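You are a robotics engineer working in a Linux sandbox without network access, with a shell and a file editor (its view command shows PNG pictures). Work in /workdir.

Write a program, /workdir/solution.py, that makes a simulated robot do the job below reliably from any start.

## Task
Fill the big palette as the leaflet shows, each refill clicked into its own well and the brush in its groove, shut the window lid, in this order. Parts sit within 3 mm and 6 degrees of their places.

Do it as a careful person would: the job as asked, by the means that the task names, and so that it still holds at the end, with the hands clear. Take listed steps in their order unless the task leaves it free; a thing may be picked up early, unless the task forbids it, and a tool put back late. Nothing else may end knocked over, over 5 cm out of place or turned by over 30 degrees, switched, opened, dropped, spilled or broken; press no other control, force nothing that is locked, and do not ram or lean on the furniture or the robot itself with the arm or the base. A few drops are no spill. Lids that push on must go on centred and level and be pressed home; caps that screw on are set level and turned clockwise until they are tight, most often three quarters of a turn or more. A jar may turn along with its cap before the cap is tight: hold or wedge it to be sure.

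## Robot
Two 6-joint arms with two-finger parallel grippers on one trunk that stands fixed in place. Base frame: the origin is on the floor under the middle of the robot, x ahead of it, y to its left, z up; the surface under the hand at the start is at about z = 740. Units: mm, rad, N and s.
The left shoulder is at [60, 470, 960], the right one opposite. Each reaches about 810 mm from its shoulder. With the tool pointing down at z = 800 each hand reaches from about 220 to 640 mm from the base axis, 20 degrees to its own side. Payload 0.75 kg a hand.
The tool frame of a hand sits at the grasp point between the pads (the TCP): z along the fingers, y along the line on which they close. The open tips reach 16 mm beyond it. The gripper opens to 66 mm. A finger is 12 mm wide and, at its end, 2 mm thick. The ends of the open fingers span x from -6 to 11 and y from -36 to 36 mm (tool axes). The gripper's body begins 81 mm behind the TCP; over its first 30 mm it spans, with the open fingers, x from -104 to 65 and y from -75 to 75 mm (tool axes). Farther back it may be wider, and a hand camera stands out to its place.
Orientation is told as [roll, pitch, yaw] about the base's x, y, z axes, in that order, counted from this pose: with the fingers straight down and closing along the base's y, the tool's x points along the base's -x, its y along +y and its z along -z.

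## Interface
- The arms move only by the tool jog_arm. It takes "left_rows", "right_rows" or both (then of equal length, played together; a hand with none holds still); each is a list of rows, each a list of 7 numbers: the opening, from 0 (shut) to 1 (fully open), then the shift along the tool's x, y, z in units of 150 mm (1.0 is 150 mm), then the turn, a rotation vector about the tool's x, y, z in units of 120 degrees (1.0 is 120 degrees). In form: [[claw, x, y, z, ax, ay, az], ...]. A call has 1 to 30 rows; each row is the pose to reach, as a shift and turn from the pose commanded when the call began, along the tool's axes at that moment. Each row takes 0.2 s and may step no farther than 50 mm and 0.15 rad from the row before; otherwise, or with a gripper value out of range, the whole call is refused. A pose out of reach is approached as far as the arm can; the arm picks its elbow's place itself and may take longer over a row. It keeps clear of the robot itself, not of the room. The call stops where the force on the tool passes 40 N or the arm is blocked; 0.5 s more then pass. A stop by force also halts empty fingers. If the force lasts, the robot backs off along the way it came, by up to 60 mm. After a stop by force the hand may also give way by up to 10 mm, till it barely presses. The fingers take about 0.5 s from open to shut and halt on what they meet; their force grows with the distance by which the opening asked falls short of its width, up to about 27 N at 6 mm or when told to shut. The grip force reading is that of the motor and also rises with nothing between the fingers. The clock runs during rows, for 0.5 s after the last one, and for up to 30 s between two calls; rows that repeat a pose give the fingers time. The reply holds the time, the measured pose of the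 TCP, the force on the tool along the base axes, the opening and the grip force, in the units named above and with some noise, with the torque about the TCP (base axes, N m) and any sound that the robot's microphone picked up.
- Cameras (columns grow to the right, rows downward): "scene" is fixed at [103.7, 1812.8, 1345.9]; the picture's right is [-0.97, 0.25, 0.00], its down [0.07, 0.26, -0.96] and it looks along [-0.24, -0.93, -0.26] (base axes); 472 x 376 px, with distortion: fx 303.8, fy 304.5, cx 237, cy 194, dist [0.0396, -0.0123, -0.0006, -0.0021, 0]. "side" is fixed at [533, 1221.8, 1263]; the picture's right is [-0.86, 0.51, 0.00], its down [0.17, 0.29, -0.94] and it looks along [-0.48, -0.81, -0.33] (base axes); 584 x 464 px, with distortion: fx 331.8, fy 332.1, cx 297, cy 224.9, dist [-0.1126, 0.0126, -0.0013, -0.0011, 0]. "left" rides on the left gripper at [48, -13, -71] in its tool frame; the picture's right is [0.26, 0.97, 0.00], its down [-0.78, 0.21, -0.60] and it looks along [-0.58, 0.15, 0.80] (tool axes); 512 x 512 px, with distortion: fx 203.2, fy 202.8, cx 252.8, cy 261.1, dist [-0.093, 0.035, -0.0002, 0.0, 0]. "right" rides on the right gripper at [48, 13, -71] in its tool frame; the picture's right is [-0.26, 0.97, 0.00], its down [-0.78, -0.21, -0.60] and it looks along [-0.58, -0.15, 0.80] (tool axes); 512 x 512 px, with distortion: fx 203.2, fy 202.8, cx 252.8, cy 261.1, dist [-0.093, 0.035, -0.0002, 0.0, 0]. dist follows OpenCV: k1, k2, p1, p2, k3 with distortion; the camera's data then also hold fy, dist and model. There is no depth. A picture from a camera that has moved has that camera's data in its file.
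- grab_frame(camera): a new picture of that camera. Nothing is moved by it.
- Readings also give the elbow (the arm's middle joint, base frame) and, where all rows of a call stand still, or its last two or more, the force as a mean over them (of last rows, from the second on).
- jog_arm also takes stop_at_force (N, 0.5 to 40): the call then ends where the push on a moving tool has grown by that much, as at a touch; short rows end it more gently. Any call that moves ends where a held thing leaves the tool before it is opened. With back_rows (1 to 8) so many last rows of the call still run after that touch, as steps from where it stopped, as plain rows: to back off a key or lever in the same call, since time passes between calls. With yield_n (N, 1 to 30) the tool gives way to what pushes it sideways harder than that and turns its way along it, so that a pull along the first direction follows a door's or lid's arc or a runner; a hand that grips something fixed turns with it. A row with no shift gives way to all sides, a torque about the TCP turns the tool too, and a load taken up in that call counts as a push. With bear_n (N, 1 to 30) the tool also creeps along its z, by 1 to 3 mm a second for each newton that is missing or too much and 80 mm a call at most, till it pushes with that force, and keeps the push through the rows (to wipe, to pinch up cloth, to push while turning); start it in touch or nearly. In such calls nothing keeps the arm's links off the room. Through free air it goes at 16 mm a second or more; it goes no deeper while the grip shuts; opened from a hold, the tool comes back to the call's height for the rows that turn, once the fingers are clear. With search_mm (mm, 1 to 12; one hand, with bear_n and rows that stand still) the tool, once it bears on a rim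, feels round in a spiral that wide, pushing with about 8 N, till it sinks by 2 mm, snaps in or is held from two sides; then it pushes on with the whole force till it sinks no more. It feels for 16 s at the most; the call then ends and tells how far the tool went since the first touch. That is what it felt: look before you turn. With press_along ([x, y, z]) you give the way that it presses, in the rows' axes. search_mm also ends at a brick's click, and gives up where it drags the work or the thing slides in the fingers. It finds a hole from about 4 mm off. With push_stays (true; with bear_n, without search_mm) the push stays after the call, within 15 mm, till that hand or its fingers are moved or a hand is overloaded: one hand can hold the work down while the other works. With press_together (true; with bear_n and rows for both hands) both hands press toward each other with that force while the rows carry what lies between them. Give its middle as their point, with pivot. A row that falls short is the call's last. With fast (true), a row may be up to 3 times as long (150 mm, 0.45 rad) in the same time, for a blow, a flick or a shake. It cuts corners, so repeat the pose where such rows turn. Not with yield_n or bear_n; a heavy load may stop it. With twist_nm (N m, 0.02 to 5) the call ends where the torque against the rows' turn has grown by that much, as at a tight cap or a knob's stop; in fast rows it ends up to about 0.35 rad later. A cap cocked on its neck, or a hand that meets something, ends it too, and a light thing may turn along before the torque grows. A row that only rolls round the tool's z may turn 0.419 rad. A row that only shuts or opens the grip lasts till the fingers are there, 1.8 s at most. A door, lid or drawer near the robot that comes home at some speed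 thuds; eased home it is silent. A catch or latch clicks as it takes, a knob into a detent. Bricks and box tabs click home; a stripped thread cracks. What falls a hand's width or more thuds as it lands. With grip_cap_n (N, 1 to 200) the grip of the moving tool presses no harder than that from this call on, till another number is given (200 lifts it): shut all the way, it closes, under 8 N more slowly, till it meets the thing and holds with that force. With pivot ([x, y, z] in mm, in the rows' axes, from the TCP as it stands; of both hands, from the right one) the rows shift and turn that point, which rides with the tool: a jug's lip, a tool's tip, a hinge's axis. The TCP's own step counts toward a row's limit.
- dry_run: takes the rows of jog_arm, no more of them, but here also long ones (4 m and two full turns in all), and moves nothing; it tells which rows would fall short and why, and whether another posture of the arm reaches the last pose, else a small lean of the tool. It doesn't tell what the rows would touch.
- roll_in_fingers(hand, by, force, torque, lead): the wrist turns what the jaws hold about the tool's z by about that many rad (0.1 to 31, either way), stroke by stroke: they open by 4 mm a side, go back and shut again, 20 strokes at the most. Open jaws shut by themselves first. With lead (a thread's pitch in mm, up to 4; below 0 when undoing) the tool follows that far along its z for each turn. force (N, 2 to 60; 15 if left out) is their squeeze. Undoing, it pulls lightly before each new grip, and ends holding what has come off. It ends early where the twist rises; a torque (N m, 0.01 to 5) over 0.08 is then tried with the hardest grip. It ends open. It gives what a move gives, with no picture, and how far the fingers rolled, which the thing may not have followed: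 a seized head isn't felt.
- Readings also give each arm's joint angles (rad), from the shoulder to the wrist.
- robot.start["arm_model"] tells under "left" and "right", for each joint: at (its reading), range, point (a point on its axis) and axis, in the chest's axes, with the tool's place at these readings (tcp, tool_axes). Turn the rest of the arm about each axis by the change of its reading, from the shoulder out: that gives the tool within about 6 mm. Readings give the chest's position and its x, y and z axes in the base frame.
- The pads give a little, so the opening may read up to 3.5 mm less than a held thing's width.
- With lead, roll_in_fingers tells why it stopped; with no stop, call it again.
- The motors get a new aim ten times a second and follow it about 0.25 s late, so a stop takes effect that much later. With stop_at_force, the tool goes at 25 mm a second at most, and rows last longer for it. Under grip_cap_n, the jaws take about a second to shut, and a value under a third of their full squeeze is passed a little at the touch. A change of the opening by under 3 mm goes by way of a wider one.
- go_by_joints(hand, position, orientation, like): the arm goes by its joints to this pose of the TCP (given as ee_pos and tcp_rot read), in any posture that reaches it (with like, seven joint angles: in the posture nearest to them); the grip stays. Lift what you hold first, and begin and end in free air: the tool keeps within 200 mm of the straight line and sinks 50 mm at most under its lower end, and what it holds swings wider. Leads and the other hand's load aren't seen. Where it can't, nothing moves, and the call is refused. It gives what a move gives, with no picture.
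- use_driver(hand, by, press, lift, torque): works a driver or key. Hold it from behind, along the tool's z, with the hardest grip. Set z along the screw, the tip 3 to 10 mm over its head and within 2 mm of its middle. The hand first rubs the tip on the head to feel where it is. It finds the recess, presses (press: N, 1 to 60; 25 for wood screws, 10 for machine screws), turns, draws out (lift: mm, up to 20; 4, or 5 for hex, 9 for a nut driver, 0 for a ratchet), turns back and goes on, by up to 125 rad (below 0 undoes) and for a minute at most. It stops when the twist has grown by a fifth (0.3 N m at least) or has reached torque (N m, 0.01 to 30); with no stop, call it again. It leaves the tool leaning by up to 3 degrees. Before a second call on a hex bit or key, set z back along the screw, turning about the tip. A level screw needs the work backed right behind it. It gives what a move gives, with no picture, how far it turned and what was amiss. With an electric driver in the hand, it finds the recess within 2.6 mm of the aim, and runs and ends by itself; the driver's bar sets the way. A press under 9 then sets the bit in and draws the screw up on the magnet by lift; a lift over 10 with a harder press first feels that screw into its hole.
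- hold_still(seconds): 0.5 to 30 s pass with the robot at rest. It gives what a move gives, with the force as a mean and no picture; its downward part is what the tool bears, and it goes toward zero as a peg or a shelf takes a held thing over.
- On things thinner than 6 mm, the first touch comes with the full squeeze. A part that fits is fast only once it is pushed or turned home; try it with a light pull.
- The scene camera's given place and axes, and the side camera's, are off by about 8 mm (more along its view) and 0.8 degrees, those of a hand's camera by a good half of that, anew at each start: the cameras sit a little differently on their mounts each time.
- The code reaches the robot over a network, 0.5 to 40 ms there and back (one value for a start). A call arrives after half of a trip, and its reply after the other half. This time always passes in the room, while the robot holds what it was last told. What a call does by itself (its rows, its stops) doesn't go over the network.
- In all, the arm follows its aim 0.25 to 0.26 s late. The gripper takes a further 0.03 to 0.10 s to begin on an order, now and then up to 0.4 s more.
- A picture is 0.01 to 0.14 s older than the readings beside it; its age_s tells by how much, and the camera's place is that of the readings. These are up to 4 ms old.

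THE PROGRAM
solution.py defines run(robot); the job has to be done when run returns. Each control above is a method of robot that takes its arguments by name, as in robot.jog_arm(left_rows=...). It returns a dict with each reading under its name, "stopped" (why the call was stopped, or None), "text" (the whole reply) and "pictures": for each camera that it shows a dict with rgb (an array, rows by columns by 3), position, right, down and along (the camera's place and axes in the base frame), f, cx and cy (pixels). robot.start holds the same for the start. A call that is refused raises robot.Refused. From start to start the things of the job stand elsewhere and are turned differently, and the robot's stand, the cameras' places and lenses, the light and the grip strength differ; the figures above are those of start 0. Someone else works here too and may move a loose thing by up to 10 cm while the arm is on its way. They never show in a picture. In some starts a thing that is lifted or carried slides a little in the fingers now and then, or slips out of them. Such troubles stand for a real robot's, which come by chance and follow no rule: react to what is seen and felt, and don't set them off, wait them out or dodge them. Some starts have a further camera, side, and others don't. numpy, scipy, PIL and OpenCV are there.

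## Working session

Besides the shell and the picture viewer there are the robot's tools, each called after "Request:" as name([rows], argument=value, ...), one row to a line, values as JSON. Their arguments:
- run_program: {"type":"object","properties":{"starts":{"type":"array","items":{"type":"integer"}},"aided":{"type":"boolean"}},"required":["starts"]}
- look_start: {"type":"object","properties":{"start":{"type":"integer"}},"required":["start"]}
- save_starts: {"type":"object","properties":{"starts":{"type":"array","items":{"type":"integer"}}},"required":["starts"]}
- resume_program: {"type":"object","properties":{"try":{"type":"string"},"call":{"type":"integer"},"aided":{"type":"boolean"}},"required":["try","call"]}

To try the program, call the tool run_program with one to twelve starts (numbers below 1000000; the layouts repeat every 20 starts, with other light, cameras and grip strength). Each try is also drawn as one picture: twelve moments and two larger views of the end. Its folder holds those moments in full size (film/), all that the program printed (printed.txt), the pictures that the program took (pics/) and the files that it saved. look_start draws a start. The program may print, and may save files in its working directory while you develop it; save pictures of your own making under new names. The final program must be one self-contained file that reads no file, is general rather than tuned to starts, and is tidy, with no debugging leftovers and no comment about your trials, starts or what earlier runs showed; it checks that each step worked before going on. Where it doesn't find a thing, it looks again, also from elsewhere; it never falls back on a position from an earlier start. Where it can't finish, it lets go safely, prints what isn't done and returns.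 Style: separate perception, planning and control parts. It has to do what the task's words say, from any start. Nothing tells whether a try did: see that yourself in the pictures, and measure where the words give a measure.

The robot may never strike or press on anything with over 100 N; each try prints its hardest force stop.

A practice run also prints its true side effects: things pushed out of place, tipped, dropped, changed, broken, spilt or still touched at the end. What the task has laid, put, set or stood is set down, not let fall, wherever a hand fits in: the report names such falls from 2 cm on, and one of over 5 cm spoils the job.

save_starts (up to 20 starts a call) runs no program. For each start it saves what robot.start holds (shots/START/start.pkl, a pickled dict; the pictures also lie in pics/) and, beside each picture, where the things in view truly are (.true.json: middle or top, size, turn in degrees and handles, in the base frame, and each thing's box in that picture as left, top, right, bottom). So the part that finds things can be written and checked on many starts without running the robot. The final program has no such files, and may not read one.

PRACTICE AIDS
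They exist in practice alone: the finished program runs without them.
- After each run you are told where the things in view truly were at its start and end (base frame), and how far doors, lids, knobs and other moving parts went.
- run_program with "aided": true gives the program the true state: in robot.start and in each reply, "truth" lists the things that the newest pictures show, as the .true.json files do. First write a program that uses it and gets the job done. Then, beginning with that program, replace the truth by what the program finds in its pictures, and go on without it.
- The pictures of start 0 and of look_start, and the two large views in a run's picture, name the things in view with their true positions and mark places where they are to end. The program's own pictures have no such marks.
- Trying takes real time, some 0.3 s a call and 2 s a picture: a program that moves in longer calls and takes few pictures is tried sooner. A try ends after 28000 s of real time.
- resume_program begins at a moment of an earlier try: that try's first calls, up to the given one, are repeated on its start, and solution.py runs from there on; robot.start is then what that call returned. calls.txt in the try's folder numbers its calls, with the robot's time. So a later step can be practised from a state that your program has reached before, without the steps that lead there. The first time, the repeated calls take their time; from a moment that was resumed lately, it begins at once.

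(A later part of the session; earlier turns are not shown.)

```bash
cd /workdir && cat src/60_plan.py src/70_arm.py
```

```text
# ======================================================================================
# Planning: where to look from, and which hand takes a part in which way.
# ======================================================================================

EASY_REACH, LONGEST_REACH, NEAREST_TO_TRUNK = 490.0, 585.0, 240.0
LONGEST_ROLL = 2.85
GRIP_DEPTH = {OBLONG: 4.0, ROUND: 4.0, BRUSH: 8.0}
BRUSH_BALANCE = -8.0
TIP_HALF_WIDTH = 4.5
ROOM_TO_GRIP, ROOM_TO_RELEASE = 14.0, 6.0
TILTS, LARGEST_TILT_TO_SEAT = np.arange(-30, 41, 5) * DEG, 21 * DEG
ROOM_TO_SINK, ROOM_TO_PRESS = 0.07, 0.11
RELAY_COST = 1.5
LID_GRIP_RADIUS, FORK_LEAN = 95.0, 35 * DEG


def wrist_of(hand):
    return carry(hand, (0, 0, -TIPS_TO_WRIST))


def viewpoint(shoulder, target, height):
    """A hand from which the target shows between the fingers. It leans where the arm is short."""
    aim = np.array([max(target[0] + 33 - 0.12 * height, NEAREST_TO_TRUNK + 20), target[1], 0.0])
    hand = hand_pose(aim + UP * height, 0)
    while np.linalg.norm(wrist_of(hand) - shoulder) > EASY_REACH + 40:
        toward = (shoulder - wrist_of(hand)) * (wrist_of(hand)[0] > NEAREST_TO_TRUNK + 25, 1, 0)
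        toward /= np.linalg.norm(toward)
        if tilt_of(hand @ pose(axes=TOOL_AT_REST)) < 25 * DEG:
            hand = pose(aim, turn(np.cross(UP, toward) * DEG)) @ pose(-aim) @ hand
        else:
            hand = pose(10 * toward) @ hand
    return hand


def waypoint(tracker, hand, height):
    """The pose raised to at least a height, and drawn toward the shoulder till it is in reach."""
    hand = raised(hand, max(height - hand[2, 3], 0))
    inward = (tracker.shoulder - wrist_of(hand)) * (1, 1, 0)
    drawn = (pose(share * inward) @ hand for share in np.arange(0, 0.3, 0.02))
    return next((place for place in drawn if tracker.posture(place, margin=0.0) is not None), hand)


def parking(shoulder):
    return hand_pose((shoulder[0] + 320, shoulder[1], 270), 0)


def grip_on(shape, yaw, tilt):
    """The hand's pose in a part's frame. The lower corners of the fingertips set the depth."""
    contact = 5.0 * math.sin(tilt)
    depth = GRIP_DEPTH[shape] - (TIP_HALF_WIDTH - abs(contact)) * abs(math.sin(tilt))
    along = BRUSH_BALANCE if shape is BRUSH else 0.0
    return hand_pose((along, 0, -depth), yaw, tilt) @ pose((-contact, 0, 0))


def grip_width(shape, grip):
    return 2 * (shape.half_x if abs(grip[0, 1]) > 0.7 else shape.half_y)


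def strain(shoulder, hand):
    """How ill a pose suits the arm; infinite where it is out of reach."""
    wrist = wrist_of(hand)
    offset = wrist - shoulder
    reach = np.linalg.norm(offset)
    roll = abs(wrapped(math.atan2(offset[1], offset[0]) - math.atan2(-hand[0, 1], hand[1, 1])))
    if reach > LONGEST_REACH or roll > LONGEST_ROLL or wrist[0] < NEAREST_TO_TRUNK - 20:
        return math.inf
    return (max(reach - EASY_REACH, 0) / 50) ** 2 + (max(roll - 2.4, 0) / 0.4) ** 2 + reach / 1000


def lean_cost(hand, allowance):
    """A hand is best nearly upright, and its fingertips level with each other."""
    return ((math.asin(-hand[2, 0]) + 5 * DEG) / allowance) ** 2 + (hand[2, 1] / (12 * DEG)) ** 2


def crowding(hand, width, obstacles):
    """The share of the open fingertips that would come down on something."""
    tips = carry(hand, [(x, side * (width / 2 + out), 0) for x in (-6, 0, 6) for side in (-1, 1)
                        for out in (1, 4, 7, 10)])
    blocked = np.zeros(len(tips), bool)
    for shape, place in obstacles:
        points = carry(inverse(place), tips)
        blocked |= (shape.distance(points) < 0) & (points[:, 2] < 1)
    return blocked.mean()


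@dataclass
class Transfer:
    """How an arm takes a part (`grip`, in the part's frame), and how it turns it on its goal."""
    side: str
    grip: np.ndarray
    turned: np.ndarray
    cost: float


def is_in_reach(tracker, hand, room):
    """Tells if an arm reaches a pose and its shoulder can still go down by this angle."""
    joints = tracker.posture(hand)
    return joints is not None and joints[1] < tracker.model.limits[1, 1] - room


def ways_to_turn(shape, swing, into_seat):
    """The hand's yaws to a part and to its goal, which is turned from it by `swing`.

    In the palette, the fingers have room only across the rows."""
    if shape is ROUND:
        yaws = np.arange(0, 360, 30) * DEG + swing
        return list(product(yaws, np.array((60, 90, 120, -60, -90, -120)) * DEG))
    if shape is BRUSH:
        return [(0, 0), (math.pi, math.pi)]
    by_ends, by_sides = (list(product((yaw, yaw - math.pi), repeat=2)) for yaw in (math.pi / 2, 0))
    return by_ends if into_seat else by_ends + by_sides


def best_transfer(trackers, shape, place, goal, obstacles, into_seat):
    """The easiest way to bring a part from a place to a goal, turning it little; or None."""
    shoulders, options = {side: tracker.shoulder for side, tracker in trackers.items()}, []
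    tilts = TILTS[TILTS < LARGEST_TILT_TO_SEAT] if into_seat else TILTS
    ways = ways_to_turn(shape, yaw_of(goal) - yaw_of(place), into_seat)
    for (side, shoulder), tilt, (yaw, end) in product(shoulders.items(), tilts, ways):
        grip, turned = grip_on(shape, yaw, tilt), level_pose(0, 0, 0, end - yaw)
        hands = place @ grip, goal @ turned @ grip
        cost = sum(strain(shoulder, hand) for hand in hands)
        if cost < math.inf:
            cost += sum(lean_cost(hand, (31 if into_seat else 49) * DEG) for hand in hands)
            swing = abs(wrapped(yaw_of(goal @ turned) - yaw_of(place)))
            cost += 0.3 * swing + (shape is ROUND) * (abs(math.cos(end)) + (swing > 0.1))
            cost += 20 * crowding(place @ grip, grip_width(shape, grip), obstacles)
            options.append(Transfer(side, grip, turned, cost))
    for option in sorted(options, key=lambda option: option.cost)[:20]:
        tracker = trackers[option.side]
        if (is_in_reach(tracker, place @ option.grip, ROOM_TO_SINK)
                and is_in_reach(tracker, goal @ option.turned @ option.grip, ROOM_TO_PRESS)):
            return option
    return None


def next_transfer(trackers, part, palette, parts):
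    """A transfer, and the empty stand it leads to where the way has two legs; else None for it."""
    obstacles = ([(PALETTE, palette)] + [(wall, palette @ place) for wall, place in OPEN_LID_WALLS]
                 + [(other.shape, other.place) for other in parts if other is not part]
                 + [(other.shape, raised(other.stand, -other.shape.height)) for other in parts])
    place, seat = part.place, palette @ part.seat
    direct = best_transfer(trackers, part.shape, place, seat, obstacles, True)
    best = (direct.cost if direct else math.inf), direct, None
    for other in parts:
        is_empty = all(gap_between(thing.place, other.stand) > 45 for thing in parts)
        is_usable = is_empty and other.shape is part.shape and is_on_stand(other)
        if is_usable and best[0] > 2 * RELAY_COST:
            legs = [best_transfer(trackers, part.shape, place, other.stand, obstacles, False),
                    best_transfer(trackers, part.shape, other.stand, seat, obstacles, True)]
            if all(legs) and (cost := legs[0].cost + legs[1].cost + RELAY_COST) < best[0]:
                best = cost, legs[0], other.stand
    return best[1:]


def is_on_stand(part):
    return abs(part.stand[2, 3] - part.shape.height - SUPPORTS[0]) < 1


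def aligned(hand, part, goal):
    """The hand's pose that puts the part it holds at a goal. A slight lean rights itself."""
    lean = np.cross(part.place[:3, 2], UP)
    lean *= max(1 - 2.5 * DEG / (np.linalg.norm(lean) + 1e-9), 0)
    swing = 0 if part.shape is ROUND else wrapped(yaw_of(goal) - yaw_of(part.place))
    return pose(goal[:3, 3], turn(UP * swing) @ turn(lean)) @ pose(-part.place[:3, 3]) @ hand


def pinch_on_lid(way, angle):
    """The hand, in the palette's frame, that pinches the lid's wall on the side `way` (+1 or -1).

    It leans back more slowly than the lid rises, so the wall pivots between the fingers. Near
    upright it bears down, so that the hinge turns and the light palette does not slide."""
    along, outward = lid_axes(angle)
    pivot = HINGE + LID_GRIP_RADIUS * along + 2.0 * outward + (0, way * (LID.half_y - 1.2), 0)
    pivot -= UP * np.interp(angle / DEG, (95, 135), (8, 0))
    return hand_pose(pivot, 0, 22 * DEG + 0.38 * (math.pi - angle)) @ pose((0, 0, 2.5))


def fork_on_lid(way, angle, opening, depth=14.0):
    """The hand that comes from the side and has the lid's rim resting on its lower finger."""
    along, outward = lid_axes(angle)
    fingers = np.array([0, -way * math.sin(FORK_LEAN), -math.cos(FORK_LEAN)])
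    across = outward - (outward @ fingers) * fingers
    across /= np.linalg.norm(across)
    rim = HINGE + LID_GRIP_RADIUS * along - HINGE[2] * outward + (0, way * LID.half_y, 0)
    axes = np.c_[np.cross(-way * across, fingers), -way * across, fingers]
    return pose(rim + depth * fingers + opening / 2 * across, axes)


# ======================================================================================
# Control: one arm with its camera. Goals are poses of the hand in the bench's frame.
# ======================================================================================

class Trouble(Exception):
    """A step did not work."""


class NotFound(Trouble):
    """A search from all sides has found nothing."""


class Ears:
    """Keeps the sounds that the robot has heard."""

    def __init__(self):
        self.sounds = []

    def listen(self, reply):
        self.sounds += re.findall("[a-z]+", str(reply.get("heard", "")))

    @property
    def clicked_in(self):
        """How many refills have snapped in and have not popped out again."""
        return self.sounds.count("snap") - self.sounds.count("pop")


class Lag:
    """Learns how far from their aims the soft joints come to rest.

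    A joint sags, and trails by its friction; both grow with the load on the shoulder."""

    # In mrad for each joint: the sag, its growth, the trail and its growth.
    USUAL = (-1, 6, -2, -5, 1, 3), (0, 6, -2, 0, 2, 0), (3, 11.5, 7, 3, 2, 3), (0, 2.5, 0, 0, 0, 0)
    DOUBT = ((2, 5, 5, 8, 4, 6), (0.5, 2, 2, 1, 1, 1),
             (1, 2.5, 2, 1, 1, 1), (0.3, 1, 1, 0.3, 0.3, 0.3))

    def __init__(self):
        self.weights = np.ravel(self.USUAL) * 1e-3
        self.covariance = np.diag(np.ravel(self.DOUBT) * 1e-3) ** 2

    @staticmethod
    def features(load, headings):
        sag, trail = np.eye(6), -np.diag(headings)
        return np.hstack([sag, load * sag, trail, load * trail])

    def expect(self, load, headings):
        return self.features(load, headings) @ self.weights

    def doubt(self, angle):
        self.covariance[:6, :6] += np.eye(6) * angle ** 2

    def learn(self, load, headings, travel, lag, slopes):
        features, to_joints = self.features(load, headings), np.linalg.inv(slopes)
        has_slid = travel * headings > 0.004
        noise = (np.diag(np.where(has_slid, 0.002, self.weights[12:18] + 0.002) ** 2)
                 + to_joints @ spread(0.8, 0.15) @ to_joints.T)
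        self.doubt(0.0007)
        gain = np.linalg.solve(features @ self.covariance @ features.T + noise,
                               features @ self.covariance).T
        self.weights = self.weights + gain @ (lag - features @ self.weights)
        self.covariance -= gain @ features @ self.covariance


class Arm:
    """One arm, its gripper and its camera. `aim` is the joint angles last asked for."""

    STIFFNESS = np.array([43.0, 265.0, 227.0, 10.0, 37.0, 10.4]) * 1e3  # N mm per rad
    ROW_MM, ROW_RAD, MOST_ROWS = 150.0, 120 * DEG, 30

    def __init__(self, robot, side, ears):
        self.robot, self.side, self.ears = robot, side, ears
        self.model = ArmModel(robot.start, side)
        self.tracker, self.lag = HandTracker(self.model), Lag()
        self.take(robot.start)
        self.aim, self.claw = self.joints, 1.0
        first = robot.start["pictures"][side]
        self.gain = np.full(3, 0.7 * 255 / np.percentile(first["rgb"], 80))
        self.mount = inverse(self.model.rest_tool @ TIPS_IN_TOOL) @ Picture(first, 1).camera_as_read
        self.is_calibrated = False

    def take(self, reply):
        """Take in the readings of a reply."""
        self.ears.listen(reply)
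        self.opening, self.stopped = reply[f"{self.side}_grip_width"], reply.get("stopped")
        coarse = np.array(reply[f"{self.side}_joint angles"])[ArmModel.JOINTS]
        axes = Rotation.from_euler("xyz", reply[f"{self.side}_tcp_rot"]).as_matrix()
        tool = pose(reply[f"{self.side}_ee_pos"], axes @ TOOL_AT_REST)
        fine = solve_joints(self.model.forward, tool, coarse)
        self.joints = coarse if fine is None else fine

    @property
    def hand(self):
        return self.tracker.forward(self.joints)[0]

    def load(self, joints):
        return (-self.model.forward(joints, HandTracker.HAND_WEIGHT)[1][2, 1] - 450) / 100

    def view(self):
        reply = self.robot.grab_frame(camera=self.side)
        self.ears.listen(reply)
        picture = Picture(reply["pictures"][self.side], self.gain)
        return View(picture, self.mount, self.opening, self.hand)

    def play(self, aims, **options):
        """Send joint aims as rows; tell if all of them were run."""
        aims = [self.aim] + list(aims)
        tools = [self.model.forward(aim)[0] for aim in aims]
        rows = []
        for index in range(1, len(aims)):
            step = step_between(tools[index - 1], tools[index])
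            shift, angle = np.linalg.norm(step[:3]), np.linalg.norm(step[3:])
            count = math.ceil(max(shift / 42, angle / 0.135, 1))
            rows += list(np.linspace(aims[index - 1], aims[index], count + 1)[1:])
        return all(self.send(rows[first:first + self.MOST_ROWS], options)
                   for first in range(0, len(rows), self.MOST_ROWS))

    def send(self, aims, options):
        back = inverse(self.model.forward(self.aim)[0])
        steps = [back @ self.model.forward(aim)[0] for aim in aims]
        rows = [[float(value) for value in (self.claw, *step[:3, 3] / self.ROW_MM,
                                            *turn_vector(step[:3, :3]) / self.ROW_RAD)]
                for step in steps]
        reply = self.robot.jog_arm(**{f"{self.side}_rows": rows}, **options)
        self.take(reply)
        self.aim = self.joints if self.stopped else aims[-1]
        return not self.stopped

    def path(self, goals, stride):
        """Joint angles along straight lines through the goals; the wrist rolls the way it can."""
        place, joints, path = self.hand, self.joints, []
        for goal in goals:
            last = self.tracker.posture(goal, margin=-0.04)
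            if last is None:
                raise Trouble(f"the {self.side} arm does not reach there")
            roll = self.model.handedness * ((last - joints)[0] - (last - joints)[5])
            step = step_between(place, goal @ level_pose(0, 0, 0, roll))
            count = math.ceil(max(np.linalg.norm(step[:3]) / stride,
                                  (np.linalg.norm(step[3:]) + abs(roll)) / 0.11, 1e-6))
            for share in np.arange(1, count + 1) / count:
                between = nudged(place, step * share) @ level_pose(0, 0, 0, -share * roll)
                guess = joints + (last - joints) / (count * (1 - share) + 1)
                solved = solve_joints(self.tracker.forward, between, guess)
                joints = solved if solved is not None and self.model.allows(solved) else guess
                path.append(joints)
            place = goal
        return path

    def follow(self, path, free=True, **options):
        """Run along joint angles, leading each joint by its lag."""
        first, headings, aims = self.joints, np.zeros(6), []
        for before, joints in zip([first] + path, path):
            headings = np.clip(headings + (joints - before) / 0.002, -1, 1)
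            aims.append(joints - self.lag.expect(self.load(joints), headings))
        if not self.play(aims + aims[-1:], **options):
            return False
        load, slopes = self.load(self.joints), self.model.forward(self.joints)[1]
        miss = slopes @ (self.joints - path[-1])
        if np.linalg.norm(miss[:3]) > 16 or np.linalg.norm(miss[3:]) > 8 * DEG:
            self.aim = self.joints - self.lag.expect(load, headings)
            self.lag.doubt(0.01)
            return False
        if free:
            self.lag.learn(load, headings, self.joints - first, self.joints - self.aim, slopes)
        return True

    def move(self, *goals, stride=25.0, **options):
        if not self.follow(self.path(goals, stride), **options):
            raise Trouble(self.stopped or f"the {self.side} arm did not get to its goal")

    def settle(self, goal, tolerance=(0.6, 0.6, 1.0), tries=8):
        """Correct the hand's place until it is that near the goal; tell if it got there."""
        scale = np.r_[tolerance, np.full(3, 1.2 * DEG)]
        for _ in range(tries):
            hand, slopes = self.tracker.forward(self.joints)
            miss, slopes = step_between(hand, goal) / scale, slopes / scale[:, None]
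            if np.abs(miss).max() < 1:
                return True
            self.follow([self.joints + fewest_joints(slopes, miss)])
        return np.abs(step_between(self.hand, goal) / scale).max() < 1

    def push(self, goal, force):
        """Aim so that the hand, resting on something, bears down on it above the goal."""
        goal = raised(goal, self.hand[2, 3] - goal[2, 3])
        joints = self.path([goal], 50.0)[-1]
        bend = self.tracker.forward(joints)[1][2] * -force / self.STIFFNESS
        headings = np.clip((joints - self.joints) / 0.002 + bend / 0.004, -1, 1)
        aim = joints + bend - self.lag.expect(self.load(joints), headings)
        return self.play([(self.aim + aim) / 2, aim])

    def grip(self, opening, **options):
        self.claw = float(np.clip(opening / FULL_OPENING, 0, 1))
        self.play([self.aim] * 2, **options)


def fewest_joints(slopes, miss, jitter=0.002):
    """The joint step with the least expected miss, given that each joint that moves jitters."""
    best = (np.inf, None)
    for mask in range(1, 64):
        used = (mask >> np.arange(6)) & 1 > 0
        step = np.zeros(6)
        step[used] = np.linalg.lstsq(slopes[:, used], miss, rcond=None)[0]
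        cost = ((slopes @ step - miss) ** 2).sum() + 0.5 * ((slopes[:, used] * jitter) ** 2).sum()
        best = min(best, (cost, step), key=lambda option: option[0])
    return best[1]
```

Request:
save_starts(starts=[535,421])

```text
shots/535: start.pkl, pics/000_scene.true.json, pics/000_right.true.json, pics/000_left.true.json, pics/000_side.true.json
shots/421: start.pkl, pics/000_scene.true.json, pics/000_right.true.json, pics/000_left.true.json, pics/000_side.true.json
```

```bash
cd /workdir && cat src/80_job.py | sed -n 1,200p; cat dev/g5.py; cat dev/z0.py dev/z1.py
```

```text
# ======================================================================================
# Control: the job.
# ======================================================================================

def persist(step, tries, failure):
    """Repeat a step, also after a trouble, until it tells that its work is done."""
    for _ in range(tries):
        try:
            if step():
                return
        except Trouble as trouble:
            print(f"Looking again: {trouble}.")
    raise Trouble(failure)


class Workplace:
    """Moves the cameras about, and keeps track of the palette and the parts."""

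    # Where a camera goes in search of the palette: x, y and height on the bench.
    SEARCH_VIEWS = ((330, -90, 230), (400, -90, 260), (300, -200, 280), (330, 30, 280),
                    (460, -150, 300))
    # What a camera looks at in search of the parts: x and y in the palette's frame.
    SPOTS = ((10, -200), (120, -200), (50, -80), (10, 190), (120, 190), (0, 0),
             (140, 20), (150, -130), (70, -260), (-40, -160), (70, 100), (70, 250),
             (-50, 190), (180, 200), (20, -340), (160, -330), (20, 330), (160, 330))

    def __init__(self, robot):
        self.ears = Ears()
        self.arms = {side: Arm(robot, side, self.ears) for side in ("left", "right")}
        self.parked, self.palette, self.parts, self.drawings = set(), None, [], []
        self.safe_height = 30.0

    @property
    def seated(self):
        parts = [part for part in self.parts if part.is_seated]
        for part in parts:
            part.place = self.palette @ part.seat
        return parts

    def travel(self, arm, goal, height=0.0):
        """Go to a goal by way of a safe height."""
        height = max(height, self.safe_height)
        over = [waypoint(arm.tracker, end, height) for end in (arm.hand, goal)]
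        if gap_between(goal, arm.hand) < 8:
            over = []
        arm.move(*over, goal, stride=30.0)

    def park(self, arm):
        if arm.side not in self.parked:
            goal = parking(arm.model.shoulder)
            clear = waypoint(arm.tracker, arm.hand, self.safe_height + 20)
            halfway = pose((clear[:3, 3] + goal[:3, 3]) / 2 + 40 * UP, goal[:3, :3])
            arm.move(clear, waypoint(arm.tracker, halfway, 0.0), goal, stride=40.0)
            self.parked.add(arm.side)

    def use(self, side):
        """An arm to work with, once the other is out of its way."""
        self.park(self.arms["left" if side == "right" else "right"])
        arm = self.arms[side]
        if side in self.parked:
            self.parked.remove(side)
            toward = np.array([0, -math.copysign(130, arm.model.shoulder[1]), -50])
            arm.move(pose(toward) @ arm.hand, stride=40.0)
        return arm

    def doubt_palette(self, mm, degrees):
        for arm in self.arms.values():
            arm.tracker.doubt_palette(mm, degrees)

    def sight_palette(self, arm):
        """Search the arm's picture for the palette; the first time, calibrate the arm by it."""
        view = arm.view()
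        if not arm.is_calibrated:
            mount = fit_mount(view.picture, arm.mount, FULL_OPENING)
            if mount.share < 0.92:
                return False
            view.mount = mount.place
        found = find_palette(view, self.seated)
        if found is None:
            return False
        rough, prior, fit = found
        self.drawings += find_drawings(view.picture)
        if arm.is_calibrated or self.palette is None:
            self.palette = rough
            self.doubt_palette(15.0 * arm.is_calibrated, 6.0 * arm.is_calibrated)
        shift = self.palette @ inverse(rough)
        prior, fit = prior.carried(shift), fit.carried(shift)
        arm.tracker.expect(arm.joints, self.palette)
        self.palette = arm.tracker.learn(arm.joints, self.palette, prior, fit)
        if not arm.is_calibrated:
            view.hand, arm.mount, arm.is_calibrated = arm.hand, view.mount, True
            arm.gain = arm.gain * BOARD_GREY / board_colour(view, self.palette)
        return True

    def seek_palette(self, side):
        arm = self.use(side)
        arm.claw = 1.0
        last_seen = [] if self.palette is None else [(*self.palette[:2, 3], 200)]
        for x, y, height in last_seen + list(self.SEARCH_VIEWS):
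            self.travel(arm, viewpoint(arm.tracker.shoulder, (x, y), height), 100.0)
            if self.sight_palette(arm):
                return
        raise Trouble("the palette is not to be seen")

    def track(self, arm, view, held):
        """Track the hand and the palette by a view; tell if the palette shows where it should."""
        prior = arm.tracker.expect(arm.joints, self.palette)
        fit = fit_hand(view, self.palette, prior, self.seated, held)
        if fit.share < 0.52 or fit.found < 25:
            return False
        self.palette = arm.tracker.learn(arm.joints, self.palette, prior, fit)
        view.hand = arm.hand
        return True

    def look(self, arm, held=(), needs_palette=False):
        view = arm.view()
        if not self.track(arm, view, held) and needs_palette:
            self.doubt_palette(6.0, 3.0)
            if not self.track(arm, view, held):
                raise Trouble("the palette is not where it was")
        return view

    def nearer_side(self, target):
        return min(self.arms, key=lambda side: abs(self.arms[side].model.shoulder[1] - target[1]))

    def look_over(self, target, height=140.0, **options):
        """A view from above of a point on the bench, with the nearer arm."""
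        arm = self.use(self.nearer_side(target))
        arm.claw, height = 1.0, max(height, self.safe_height + 20)
        self.travel(arm, viewpoint(arm.tracker.shoulder, target, height), 90.0)
        return self.look(arm, **options)

    def look_over_palette(self):
        """A view of the whole palette, which is sought anew if it has been moved."""
        try:
            return self.look_over(self.palette[:3, 3], 110.0, needs_palette=True)
        except Trouble:
            self.seek_palette(self.nearer_side(self.palette[:3, 3]))
            return self.look_over(self.palette[:3, 3], 110.0, needs_palette=True)

    def survey(self):
        """Find the palette and the parts, and read the leaflet; put the parts in their order."""
        for side in [side for side, arm in self.arms.items() if not self.sight_palette(arm)]:
            self.seek_palette(side)
        sightings = []
        for spot in self.SPOTS:
            view = self.look_over(carry(self.palette, (*spot, 0)))
            sightings += find_parts(view)
            self.drawings += find_drawings(view.picture)
            self.parts = parts_in_order(distinct_parts(sightings), self.drawings)
            if self.parts:
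                return True
        raise Trouble("the parts and the leaflet were not all found")

    def views_round(self, point):
        """Views of the palette, and then in ever wider circles round a point on the bench."""
        yield self.look_over_palette()
        around = [point + (x, y, 0) for x, y in ((0, 0), (-70, 0), (0, 80), (0, -80), (50, 0))]
        spots = [carry(self.palette, (*spot, 0)) for spot in self.SPOTS]
        for target in around + sorted(spots, key=lambda spot: np.linalg.norm(spot - point)):
            yield self.look_over(target, 110.0)

    def seek_part(self, part):
        """Look for a part till it shows where it last was, or twice at another place."""
        places = [part.place]
        for view in self.views_round(part.place[:3, 3]):
            seen = [found.place for _, found in find_parts(view, part)
                    if best_match(found, self.parts) is part]
            for earlier, place in product(places, seen):
                if gap_between(earlier, place) < 12:
                    part.place = place
                    return
            places += seen
        raise NotFound(f"one {part.shape.name} is not to be found")


class Handling:
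    """One arm takes one part and sets it down elsewhere. `held` is the part's pose in the hand."""

    HOVER, CARRY_CLEARANCE, GRIP_FORCE = 24.0, 14.0, 12.0

    def __init__(self, workplace, part, transfer):
        self.work, self.part, self.grip = workplace, part, transfer.grip
        self.arm, self.width = workplace.use(transfer.side), grip_width(part.shape, transfer.grip)
        self.held = self.origin = None

    def accept(self, view, fit):
        """Take a fit, in a view from close by, as the part's pose."""
        seen = replace(self.part, place=fit.place)
        if fit.found < 15 or fit.share < 0.6 or not has_its_colours(view, seen):
            raise Trouble(f"the {seen.shape.name} is not where it should be")
        self.part.place = fit.place

    def holds(self):
        return abs(self.arm.opening + 1.0 - self.width) < 3.5

    def check_grip(self):
        if not self.holds():
"""First moves on a kinematic stand-in robot, from saved and from extreme start postures."""
from lib import *
import copy,random
class Kin:
    class Refused(Exception): pass
    def __init__(s,start): s.start=start;s.M={k:ArmModel(start,k) for k in('left','right')};s.q={k:np.array(start[k+'_joint angles'])[ArmModel.JOINTS] for k in s.M};s.T={k:s.M[k].forward(s.q[k])[0] for k in s.M};s.worst=0;s.low=1e9
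    def reply(s):
        d={'stopped':None}
        for k in s.M:
            T=s.M[k].forward(s.q[k])[0];d[k+'_ee_pos']=T[:3,3];d[k+'_tcp_rot']=Rotation.from_matrix(T[:3,:3]@TOOL_AT_REST).as_euler('xyz');d[k+'_joint angles']=np.insert(s.q[k],2,0);d[k+'_grip_width']=66
        return d
    def jog_arm(s,**kw):
        k=[x for x in kw if 'rows' in x][0][:-5];T0=s.T[k];last=T0
        for r in kw[k+'_rows']:
            T=T0@pose(np.multiply(r[1:4],150),turn(np.multiply(r[4:],120*DEG)));st=step_between(last,T);last=T
            if np.linalg.norm(st[:3])>50 or np.linalg.norm(st[3:])>0.15: raise s.Refused
            g=s.q[k].copy();g[2]=max(g[2],0.4);q=solve_joints(s.M[k].forward,T,g)
            if q is not None: s.q[k]=q
            else: s.worst+=1
            s.low=min(s.low,T[2,3])
        s.T[k]=last;return s.reply()
st=pickle.load(open('/workdir/shots/204/start.pkl','rb'));M=ArmModel(st,'left')
print([(e,round(np.linalg.norm(wrist_of(M.forward(np.array([0,.5,e,0,1,0]),TIPS_IN_TOOL)[0])-M.points[1]),1)) for e in(0.03,.1,.15,.2,.25,.3,.4,.5,.6)])
cases=[(p.split('/')[-2],pickle.load(open(p,'rb'))) for p in sorted(glob.glob('/workdir/shots/*/start.pkl'))]
for e in(0.04,0.1,0.15,0.18,0.2,0.22,0.3):
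    c=copy.copy(st);q=list(c['left_joint angles']);q[5]+=q[3]-e;q[5]=min(q[5],2.19);q[3]=e;c['left_joint angles']=q;k=Kin(c);c.update(k.reply());cases.append((f'e{e}',c))
bad=0
for n,c in cases:
    for mode in('park','seek'):
        r=Kin(c);w=Workplace(r)
        try:
            if mode=='park': w.look=lambda *a,**k:0;w.look_over((320,-260,0));w.look_over((320,130,0))
            else: a=w.use('left');w.travel(a,viewpoint(a.tracker.shoulder,(330,-90),230),100.)
            if r.worst or n[0]=='e': print(n,mode,'ok; rows unreachable',r.worst,'lowest %.0f'%r.low)
        except (Trouble,Kin.Refused) as t: print(n,mode,repr(t));bad+=1
print(len(cases),bad)


import pickle,time,sys,traceback
np.set_printoptions(precision=1, suppress=True, linewidth=200)
U=np.array([1,1,1,DEG,DEG,DEG])
LOG=[];DBG=open('dbg.txt','w',buffering=1)
class G: tm={};robot=None;work=None;n=0;nv=0;part=None;last={};events=[]
def dbg(*a): print('%d %.0f'%(G.n,G.robot.last['t']),*a,file=DBG)
def truth(): return G.robot.truth
class Spy:
    def __init__(s,r): s.r=r;s.start=r.start;s.Refused=r.Refused;s.last=r.start;s.truth={};s.note(r.start,'start');G.robot=s
    def note(s,d,n):
        for t in d.get('truth',[]):
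            k=t['name'].split()[0];k={'big refill palette':'pal','pink eye brush':'brush','window lid':'lid'}.get(t['name'],k if 'refill' in t['name'] else t['name']);o=s.truth.get(k);s.truth[k]=t
            if o and k!='lid' and 'centre' in t and np.linalg.norm(np.subtract(o['centre'],t['centre']))>5 and k!=getattr(G.part,'name',None):
                dbg('MOVED',k,o['centre'],t['centre'],t.get('yaw'));G.events.append('moved '+k)
    def __getattr__(s,n):
        def f(**k):
            t0=time.time();d=getattr(s.r,n)(**k);G.n+=1;G.tm[n]=G.tm.get(n,0)+time.time()-t0
            if n=='grab_frame': s.pic=d['pictures'][k['camera']]
            else: s.last=d;LOG.append(('call',n,k,{a:b for a,b in d.items() if a not in('pictures','text')}))
            s.note(d,n)
            if d['stopped']: dbg('STOP',d['stopped'][:150])
            if d.get('heard'): dbg('   heard',d['heard'],sys._getframe(4).f_code.co_name)
            return d
        return f
def tw(k):
    T=truth()
    if k not in T or 'pal' not in T: return ''
    P=level_pose(*T['pal']['centre'],(T['pal']['yaw']+90)*DEG)@pose((-2,0,2))
    return 'T',carry(inverse(P),np.add(T[k]['centre'],(0,0,T[k]['size'][2]/2))),T[k]['yaw'],T[k]['tilt']
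def W(p): return carry(inverse(G.work.palette),p[:3,3])
def wrap(cls,name,after):
    old=getattr(cls,name)
    def new(s,*a,**k):
        r=old(s,*a,**k);after(s,r,*a,**k);return r
    setattr(cls,name,new)
_fh,_fp=fit_hand,fit_part
def fit_hand(view,palette,prior,*a):
    f=_fh(view,palette,prior,*a);G.last['hand']=(f.found,f.sought,step_between(prior.place,f.place)/U);return f
def fit_part(view,part,cov):
    f=_fp(view,part,cov);G.last['part']=(f.found,f.sought,step_between(part.place,f.place)/U,'at',W(f.place))
    return f
_acc=Handling.accept
def _accept(s,view,f):
    part=s.part;dbg('  part',f.found,f.sought,step_between(part.place,f.place)/U,'at',W(f.place),*tw(getattr(part,'name','')),'lean',round(tilt_of(f.place)/DEG));LOG.append(('fit',G.nv-1,part.shape.name,part.place,part.colour,None,f.place));_acc(s,view,f)
Handling.accept=_accept
def keep(tag,A,v,pal):
    LOG.append(('view',tag,A.side,G.robot.pic,A.gain.copy(),v.mount,v.opening,v.hand,pal,dict(truth()),getattr(G.part,'name',None),[(p.shape.name,p.place,p.colour,p.seat,p.is_seated) for p in G.work.parts]));G.nv+=1
def _look(s,v,arm,held=(),**k):
    tag=sys._getframe(2).f_code.co_name;dbg(' look#%d'%G.nv,tag,arm.side[0],W(arm.hand),*G.last['hand'],'' if 'pal' not in truth() else truth()['pal']['centre']);keep(tag,arm,v,s.palette)
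wrap(Workplace,'look',_look)
def _track(s,r,arm,view,held):
    if not r and G.last['hand'][1]>80: dbg(' untracked#%d'%G.nv,*G.last['hand']);keep('lost',arm,view,s.palette)
wrap(Workplace,'track',_track)
wrap(Workplace,'__init__',lambda s,r,*a:setattr(G,'work',s))
def _sight(s,r,arm):
    dbg('sight#%d'%G.nv,arm.side,r,s.palette is not None and (s.palette[:3,3],round(yaw_of(s.palette)/DEG,1)),arm.gain.round(2).tolist());keep('pal',arm,View(None,arm.mount,arm.opening,arm.hand),s.palette)
wrap(Workplace,'sight_palette',_sight)
NAMES='pearl gold copper rose lilac bronze ivory peach cherry plum navy moss charcoal brush'.split()
def _survey(s,r):
    for p,n in zip(s.parts,NAMES): p.name=n;dbg('  found',n,W(p.place),*tw(n))
wrap(Workplace,'survey',_survey)
_nt=next_transfer
def next_transfer(tr,part,*a):
    T,stand=_nt(tr,part,*a);G.part=part
    if T: a=part.place@T.grip;dbg('PLAN',part.name,T.side,'tilt %.0f yaw %.0f cost %.1f'%(math.asin(-a[2,0])/DEG,math.atan2(-a[0,1],a[1,1])/DEG,T.cost),'' if stand is None else ('RELAY',W(stand)))
    return T,stand
wrap(Lag,'learn',lambda s,r,*a:LOG.append(('lag',id(s),sys._getframe(3).f_code.co_name,*a)))
def lidst(s,r,*a,**k):
    T=truth();dbg('  lid',sys._getframe(2).f_code.co_name,W(s.arm.hand),'w',s.arm.opening,'now',T.get('lid',{}).get('now'),'pal',*[T.get('pal',{}).get(k) for k in('centre','yaw','tilt')])
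wrap(LidCloser,'move',lidst)
wrap(Arm,'settle',lambda s,r,goal,*a,**k:dbg('  settle',r,step_between(goal,s.hand)/U))
wrap(Arm,'push',lambda s,r,goal,f:dbg('  push',f,step_between(goal,s.hand)[:3],'F',G.robot.last[s.side+'_wrist_force'],*tw(getattr(G.part,'name',''))) if f>1 else 0)
wrap(Arm,'grip',lambda s,r,o,**k:dbg('  grip',o,s.opening))
wrap(Handling,'bring',lambda s,r,*a:dbg('  held',s.held[:3,3],s.arm.opening))
_sl=shows_lid_at
def shows_lid_at(v,p,a):
    r=_sl(v,p,a);dbg('  lid_at',round(a,1),r);return r
_lis=lies_in_seat
def lies_in_seat(v,p,pal):
    r=_lis(v,p,pal);dbg('  lies',p.name,r,*G.last['part'][:3]);return r
_print=print
def print(*a,**k):
    _print(*a,**k)
    if 'file' not in k: dbg('PRINT',*a)
def harness(body):
    def run(robot):
        t=time.time()
        try: body(Spy(robot))
        except Exception: dbg(traceback.format_exc());_print(traceback.format_exc()[-400:])
        finally:
            pickle.dump(LOG,open('log.pkl','wb'));_print('calls',G.n,'sim',G.robot.last['t'],'real %.0f cpu %.0f'%(time.time()-t,time.process_time()),{k:round(v) for k,v in G.tm.items()},G.events)
    return run
run=harness(run)
```

```bash
cd /workdir && cat src/40_tracker.py; cat src/90_run.py
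```

```text
# ======================================================================================
# Perception: where a hand truly is, relative to the bench and the palette.
# ======================================================================================

class ArmModel:
    """The kinematics of one arm, in the base frame."""

    JOINTS = [0, 1, 3, 4, 5, 6]

    def __init__(self, start, side):
        data = start["arm_model"][side]
        chest = pose(start["chest position"], orthonormal(start["chest axes"]))
        self.rest = np.array(data["at"])[self.JOINTS]
        self.limits = np.array(data["range"])[self.JOINTS]
        self.points = carry(chest, data["point"])[self.JOINTS]
        self.axes = (np.array(data["axis"]) @ chest[:3, :3].T)[self.JOINTS]
        self.axes /= np.linalg.norm(self.axes, axis=1, keepdims=True)
        self.handedness = np.sign(self.axes[0, 2])
        self.shoulder = self.points[1] - UP * BENCH_HEIGHT
        self.rest_tool = chest @ pose(data["tcp"], orthonormal(data["tool_axes"]))

    def allows(self, joints, margin=0.0):
        lowest, highest = self.limits.T
        return (lowest + margin <= joints).all() and (joints <= highest - margin).all()

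    def forward(self, joints, point=np.eye(4)):
        """The pose of a frame on the tool, and the step it makes per rad of each joint."""
        moved, points, axes = np.eye(4), [], []
        for angle, on_axis, axis in zip(joints - self.rest, self.points, self.axes):
            points.append(carry(moved, on_axis))
            axes.append(moved[:3, :3] @ axis)
            about = turn(axis * angle)
            moved = moved @ pose(on_axis - about @ on_axis, about)
        place = moved @ self.rest_tool @ point
        return place, np.c_[np.cross(axes, place[:3, 3] - np.array(points)), axes].T


def solve_joints(forward, goal, joints):
    """The joint angles, next to the given ones, at which `forward` gives the goal, or None."""
    for _ in range(30):
        place, slopes = forward(joints)
        miss = step_between(place, goal)
        if np.abs(miss * (1, 1, 1, 200, 200, 200)).max() < 0.01:
            return joints
        step = np.linalg.lstsq(slopes, miss, rcond=None)[0]
        joints = joints + step * min(1.0, 0.4 / np.abs(step).max())
    return None


class HandTracker:
    """A Kalman filter for what lies between an arm's joint readings and its hand's pose.

    Its state: the palette's slip on the bench, the bench's place, offsets of the joints, their
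    sag under the hand's weight, the hand's seat on the wrist, and a rest that fades with
    distance."""

    PALETTE, BENCH, OFFSETS, SAG, SEAT, LOCAL = (slice(6 * i, 6 * i + 6) for i in range(6))
    LOCAL_SPREAD, LOCAL_RANGE = spread(0.35, 0.15), 60.0
    HAND_WEIGHT = pose((0, 0, -130))

    def __init__(self, model):
        self.model, self.state, self.last_seen_at = model, np.zeros(36), np.zeros(3)
        self.covariance = block_diag(
            spread(0, 0), spread((40, 40, 6), (0.3, 0.3, 4)),
            np.diag(np.array([0, 0.5, 0.5, 3, 2, 3]) * DEG) ** 2,
            np.diag([1e-7, 1e-5, 2e-5, 1e-4, 1e-4, 1e-7]) ** 2, spread((0.7, 0.7, 1.5), 0.4),
            self.LOCAL_SPREAD)

    @property
    def shoulder(self):
        return carry(nudged(np.eye(4), self.state[self.BENCH]), self.model.shoulder)

    def doubt_palette(self, mm, degrees):
        """Allow for a slip of the palette of at least this size."""
        diagonal = np.arange(6)
        self.covariance[diagonal, diagonal] = np.maximum(
            self.covariance[diagonal, diagonal], spread((mm, mm, 0), (0, 0, degrees)).diagonal())

    def forward(self, joints, with_state_slopes=False):
        """The hand's pose on the bench, and its step per rad of each joint."""
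        torques = -self.model.forward(joints, self.HAND_WEIGHT)[1][2]
        bent = joints + self.state[self.OFFSETS] + self.state[self.SAG] * torques
        hand, slopes = self.model.forward(bent, nudged(TIPS_IN_TOOL, self.state[self.SEAT]))
        bench = nudged(np.eye(4), self.state[self.BENCH])
        hand = bench @ raised(hand, -BENCH_HEIGHT)
        slopes = (bench[:3, :3] @ slopes.reshape(2, 3, 6)).reshape(6, 6)
        memory = math.exp(-np.linalg.norm(hand[:3, 3] - self.last_seen_at) / self.LOCAL_RANGE)
        hand = nudged(hand, memory * self.state[self.LOCAL])
        if not with_state_slopes:
            return hand, slopes
        by_bench, by_seat = lever((hand - bench)[:3, 3]), block_diag(hand[:3, :3], hand[:3, :3])
        return hand, np.c_[by_bench, slopes, slopes * torques, by_seat, np.eye(6)], memory

    def posture(self, goal, margin=0.05):
        """The joint angles, with the elbow up, that bring the hand to a goal, or None."""
        wrist = carry(goal, (0, 0, -TIPS_TO_WRIST)) - self.shoulder
        waist = math.atan2(wrist[1], wrist[0])
        roll = wrapped(waist - math.atan2(-goal[0, 1], goal[1, 1]))
        waist, roll = self.model.handedness * np.array([waist, roll])
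        joints = solve_joints(self.forward, goal, np.array([waist, 0.5, 1.4, 0.0, 1.2, roll]))
        if joints is not None:
            joints[5] = wrapped(joints[5])
            if self.model.allows(joints, margin):
                return np.clip(joints, *self.model.limits.T)
        return None

    def seen_from(self, palette, joints):
        """The hand's pose as it seems if the palette is taken to lie there, and its slopes."""
        hand, slopes, _ = self.forward(joints, True)
        hand = palette @ inverse(nudged(palette, self.state[self.PALETTE])) @ hand
        return hand, np.c_[-lever(hand[:3, 3] - palette[:3, 3]), slopes]

    def expect(self, joints, palette):
        """What a fit of the hand's pose to the palette's edges should give."""
        hand, _, memory = self.forward(joints, True)
        self.state[self.LOCAL] *= memory
        self.covariance[self.LOCAL] *= memory
        self.covariance[:, self.LOCAL] *= memory
        self.covariance[self.LOCAL, self.LOCAL] += (1.05 - memory ** 2) * self.LOCAL_SPREAD
        self.last_seen_at = hand[:3, 3]
        hand, slopes = self.seen_from(palette, joints)
        return Fit(hand, slopes @ self.covariance @ slopes.T)

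    def learn(self, joints, palette, prior, fit):
        """Take in a fit that began from `prior`, and return the palette's new pose."""
        seen = np.linalg.inv(fit.covariance) - np.linalg.inv(prior.covariance)
        noise = np.linalg.inv(seen + np.linalg.inv(spread(300, 100)))
        measured = noise @ np.linalg.solve(fit.covariance, step_between(prior.place, fit.place))
        noise += spread(0.15, 0.06)
        before = self.state
        for _ in range(3):
            hand, slopes = self.seen_from(palette, joints)
            miss = measured - step_between(prior.place, hand) + slopes @ (self.state - before)
            gain = np.linalg.solve(slopes @ self.covariance @ slopes.T + noise,
                                   slopes @ self.covariance).T
            self.state = before + gain @ miss
            self.last_seen_at = self.forward(joints)[0][:3, 3]
        self.covariance = self.covariance - gain @ slopes @ self.covariance
        self.covariance = (self.covariance + self.covariance.T) / 2
        palette = nudged(palette, self.state[self.PALETTE])
        self.state[self.PALETTE] = 0
        return palette


def withdraw(work, refused):
    """Open the hands and take them away from the work."""
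    for arm in work.arms.values():
        try:
            if arm.claw == 0:
                arm.grip(arm.opening + ROOM_TO_RELEASE)
            work.park(arm)
        except (Trouble, refused) as trouble:
            print(f"The {arm.side} hand did not get clear: {trouble}.")


def run(robot):
    work = Workplace(robot)
    try:
        persist(work.survey, 3, "the things of the job were not all found")
        filler = Filler(work)
        filler.fill(work.parts[:-1])
        filler.fill(work.parts)
        LidCloser(work).shut()
        print("Done: the refills and the brush are in place, and the lid is shut.")
    except (Trouble, robot.Refused) as trouble:
        missing = len(WELLS) + 1 - len(work.seated)
        print(f"Not done: {trouble}. Parts not in place: {missing}. The lid is not shut.")
    finally:
        withdraw(work, robot.Refused)
```

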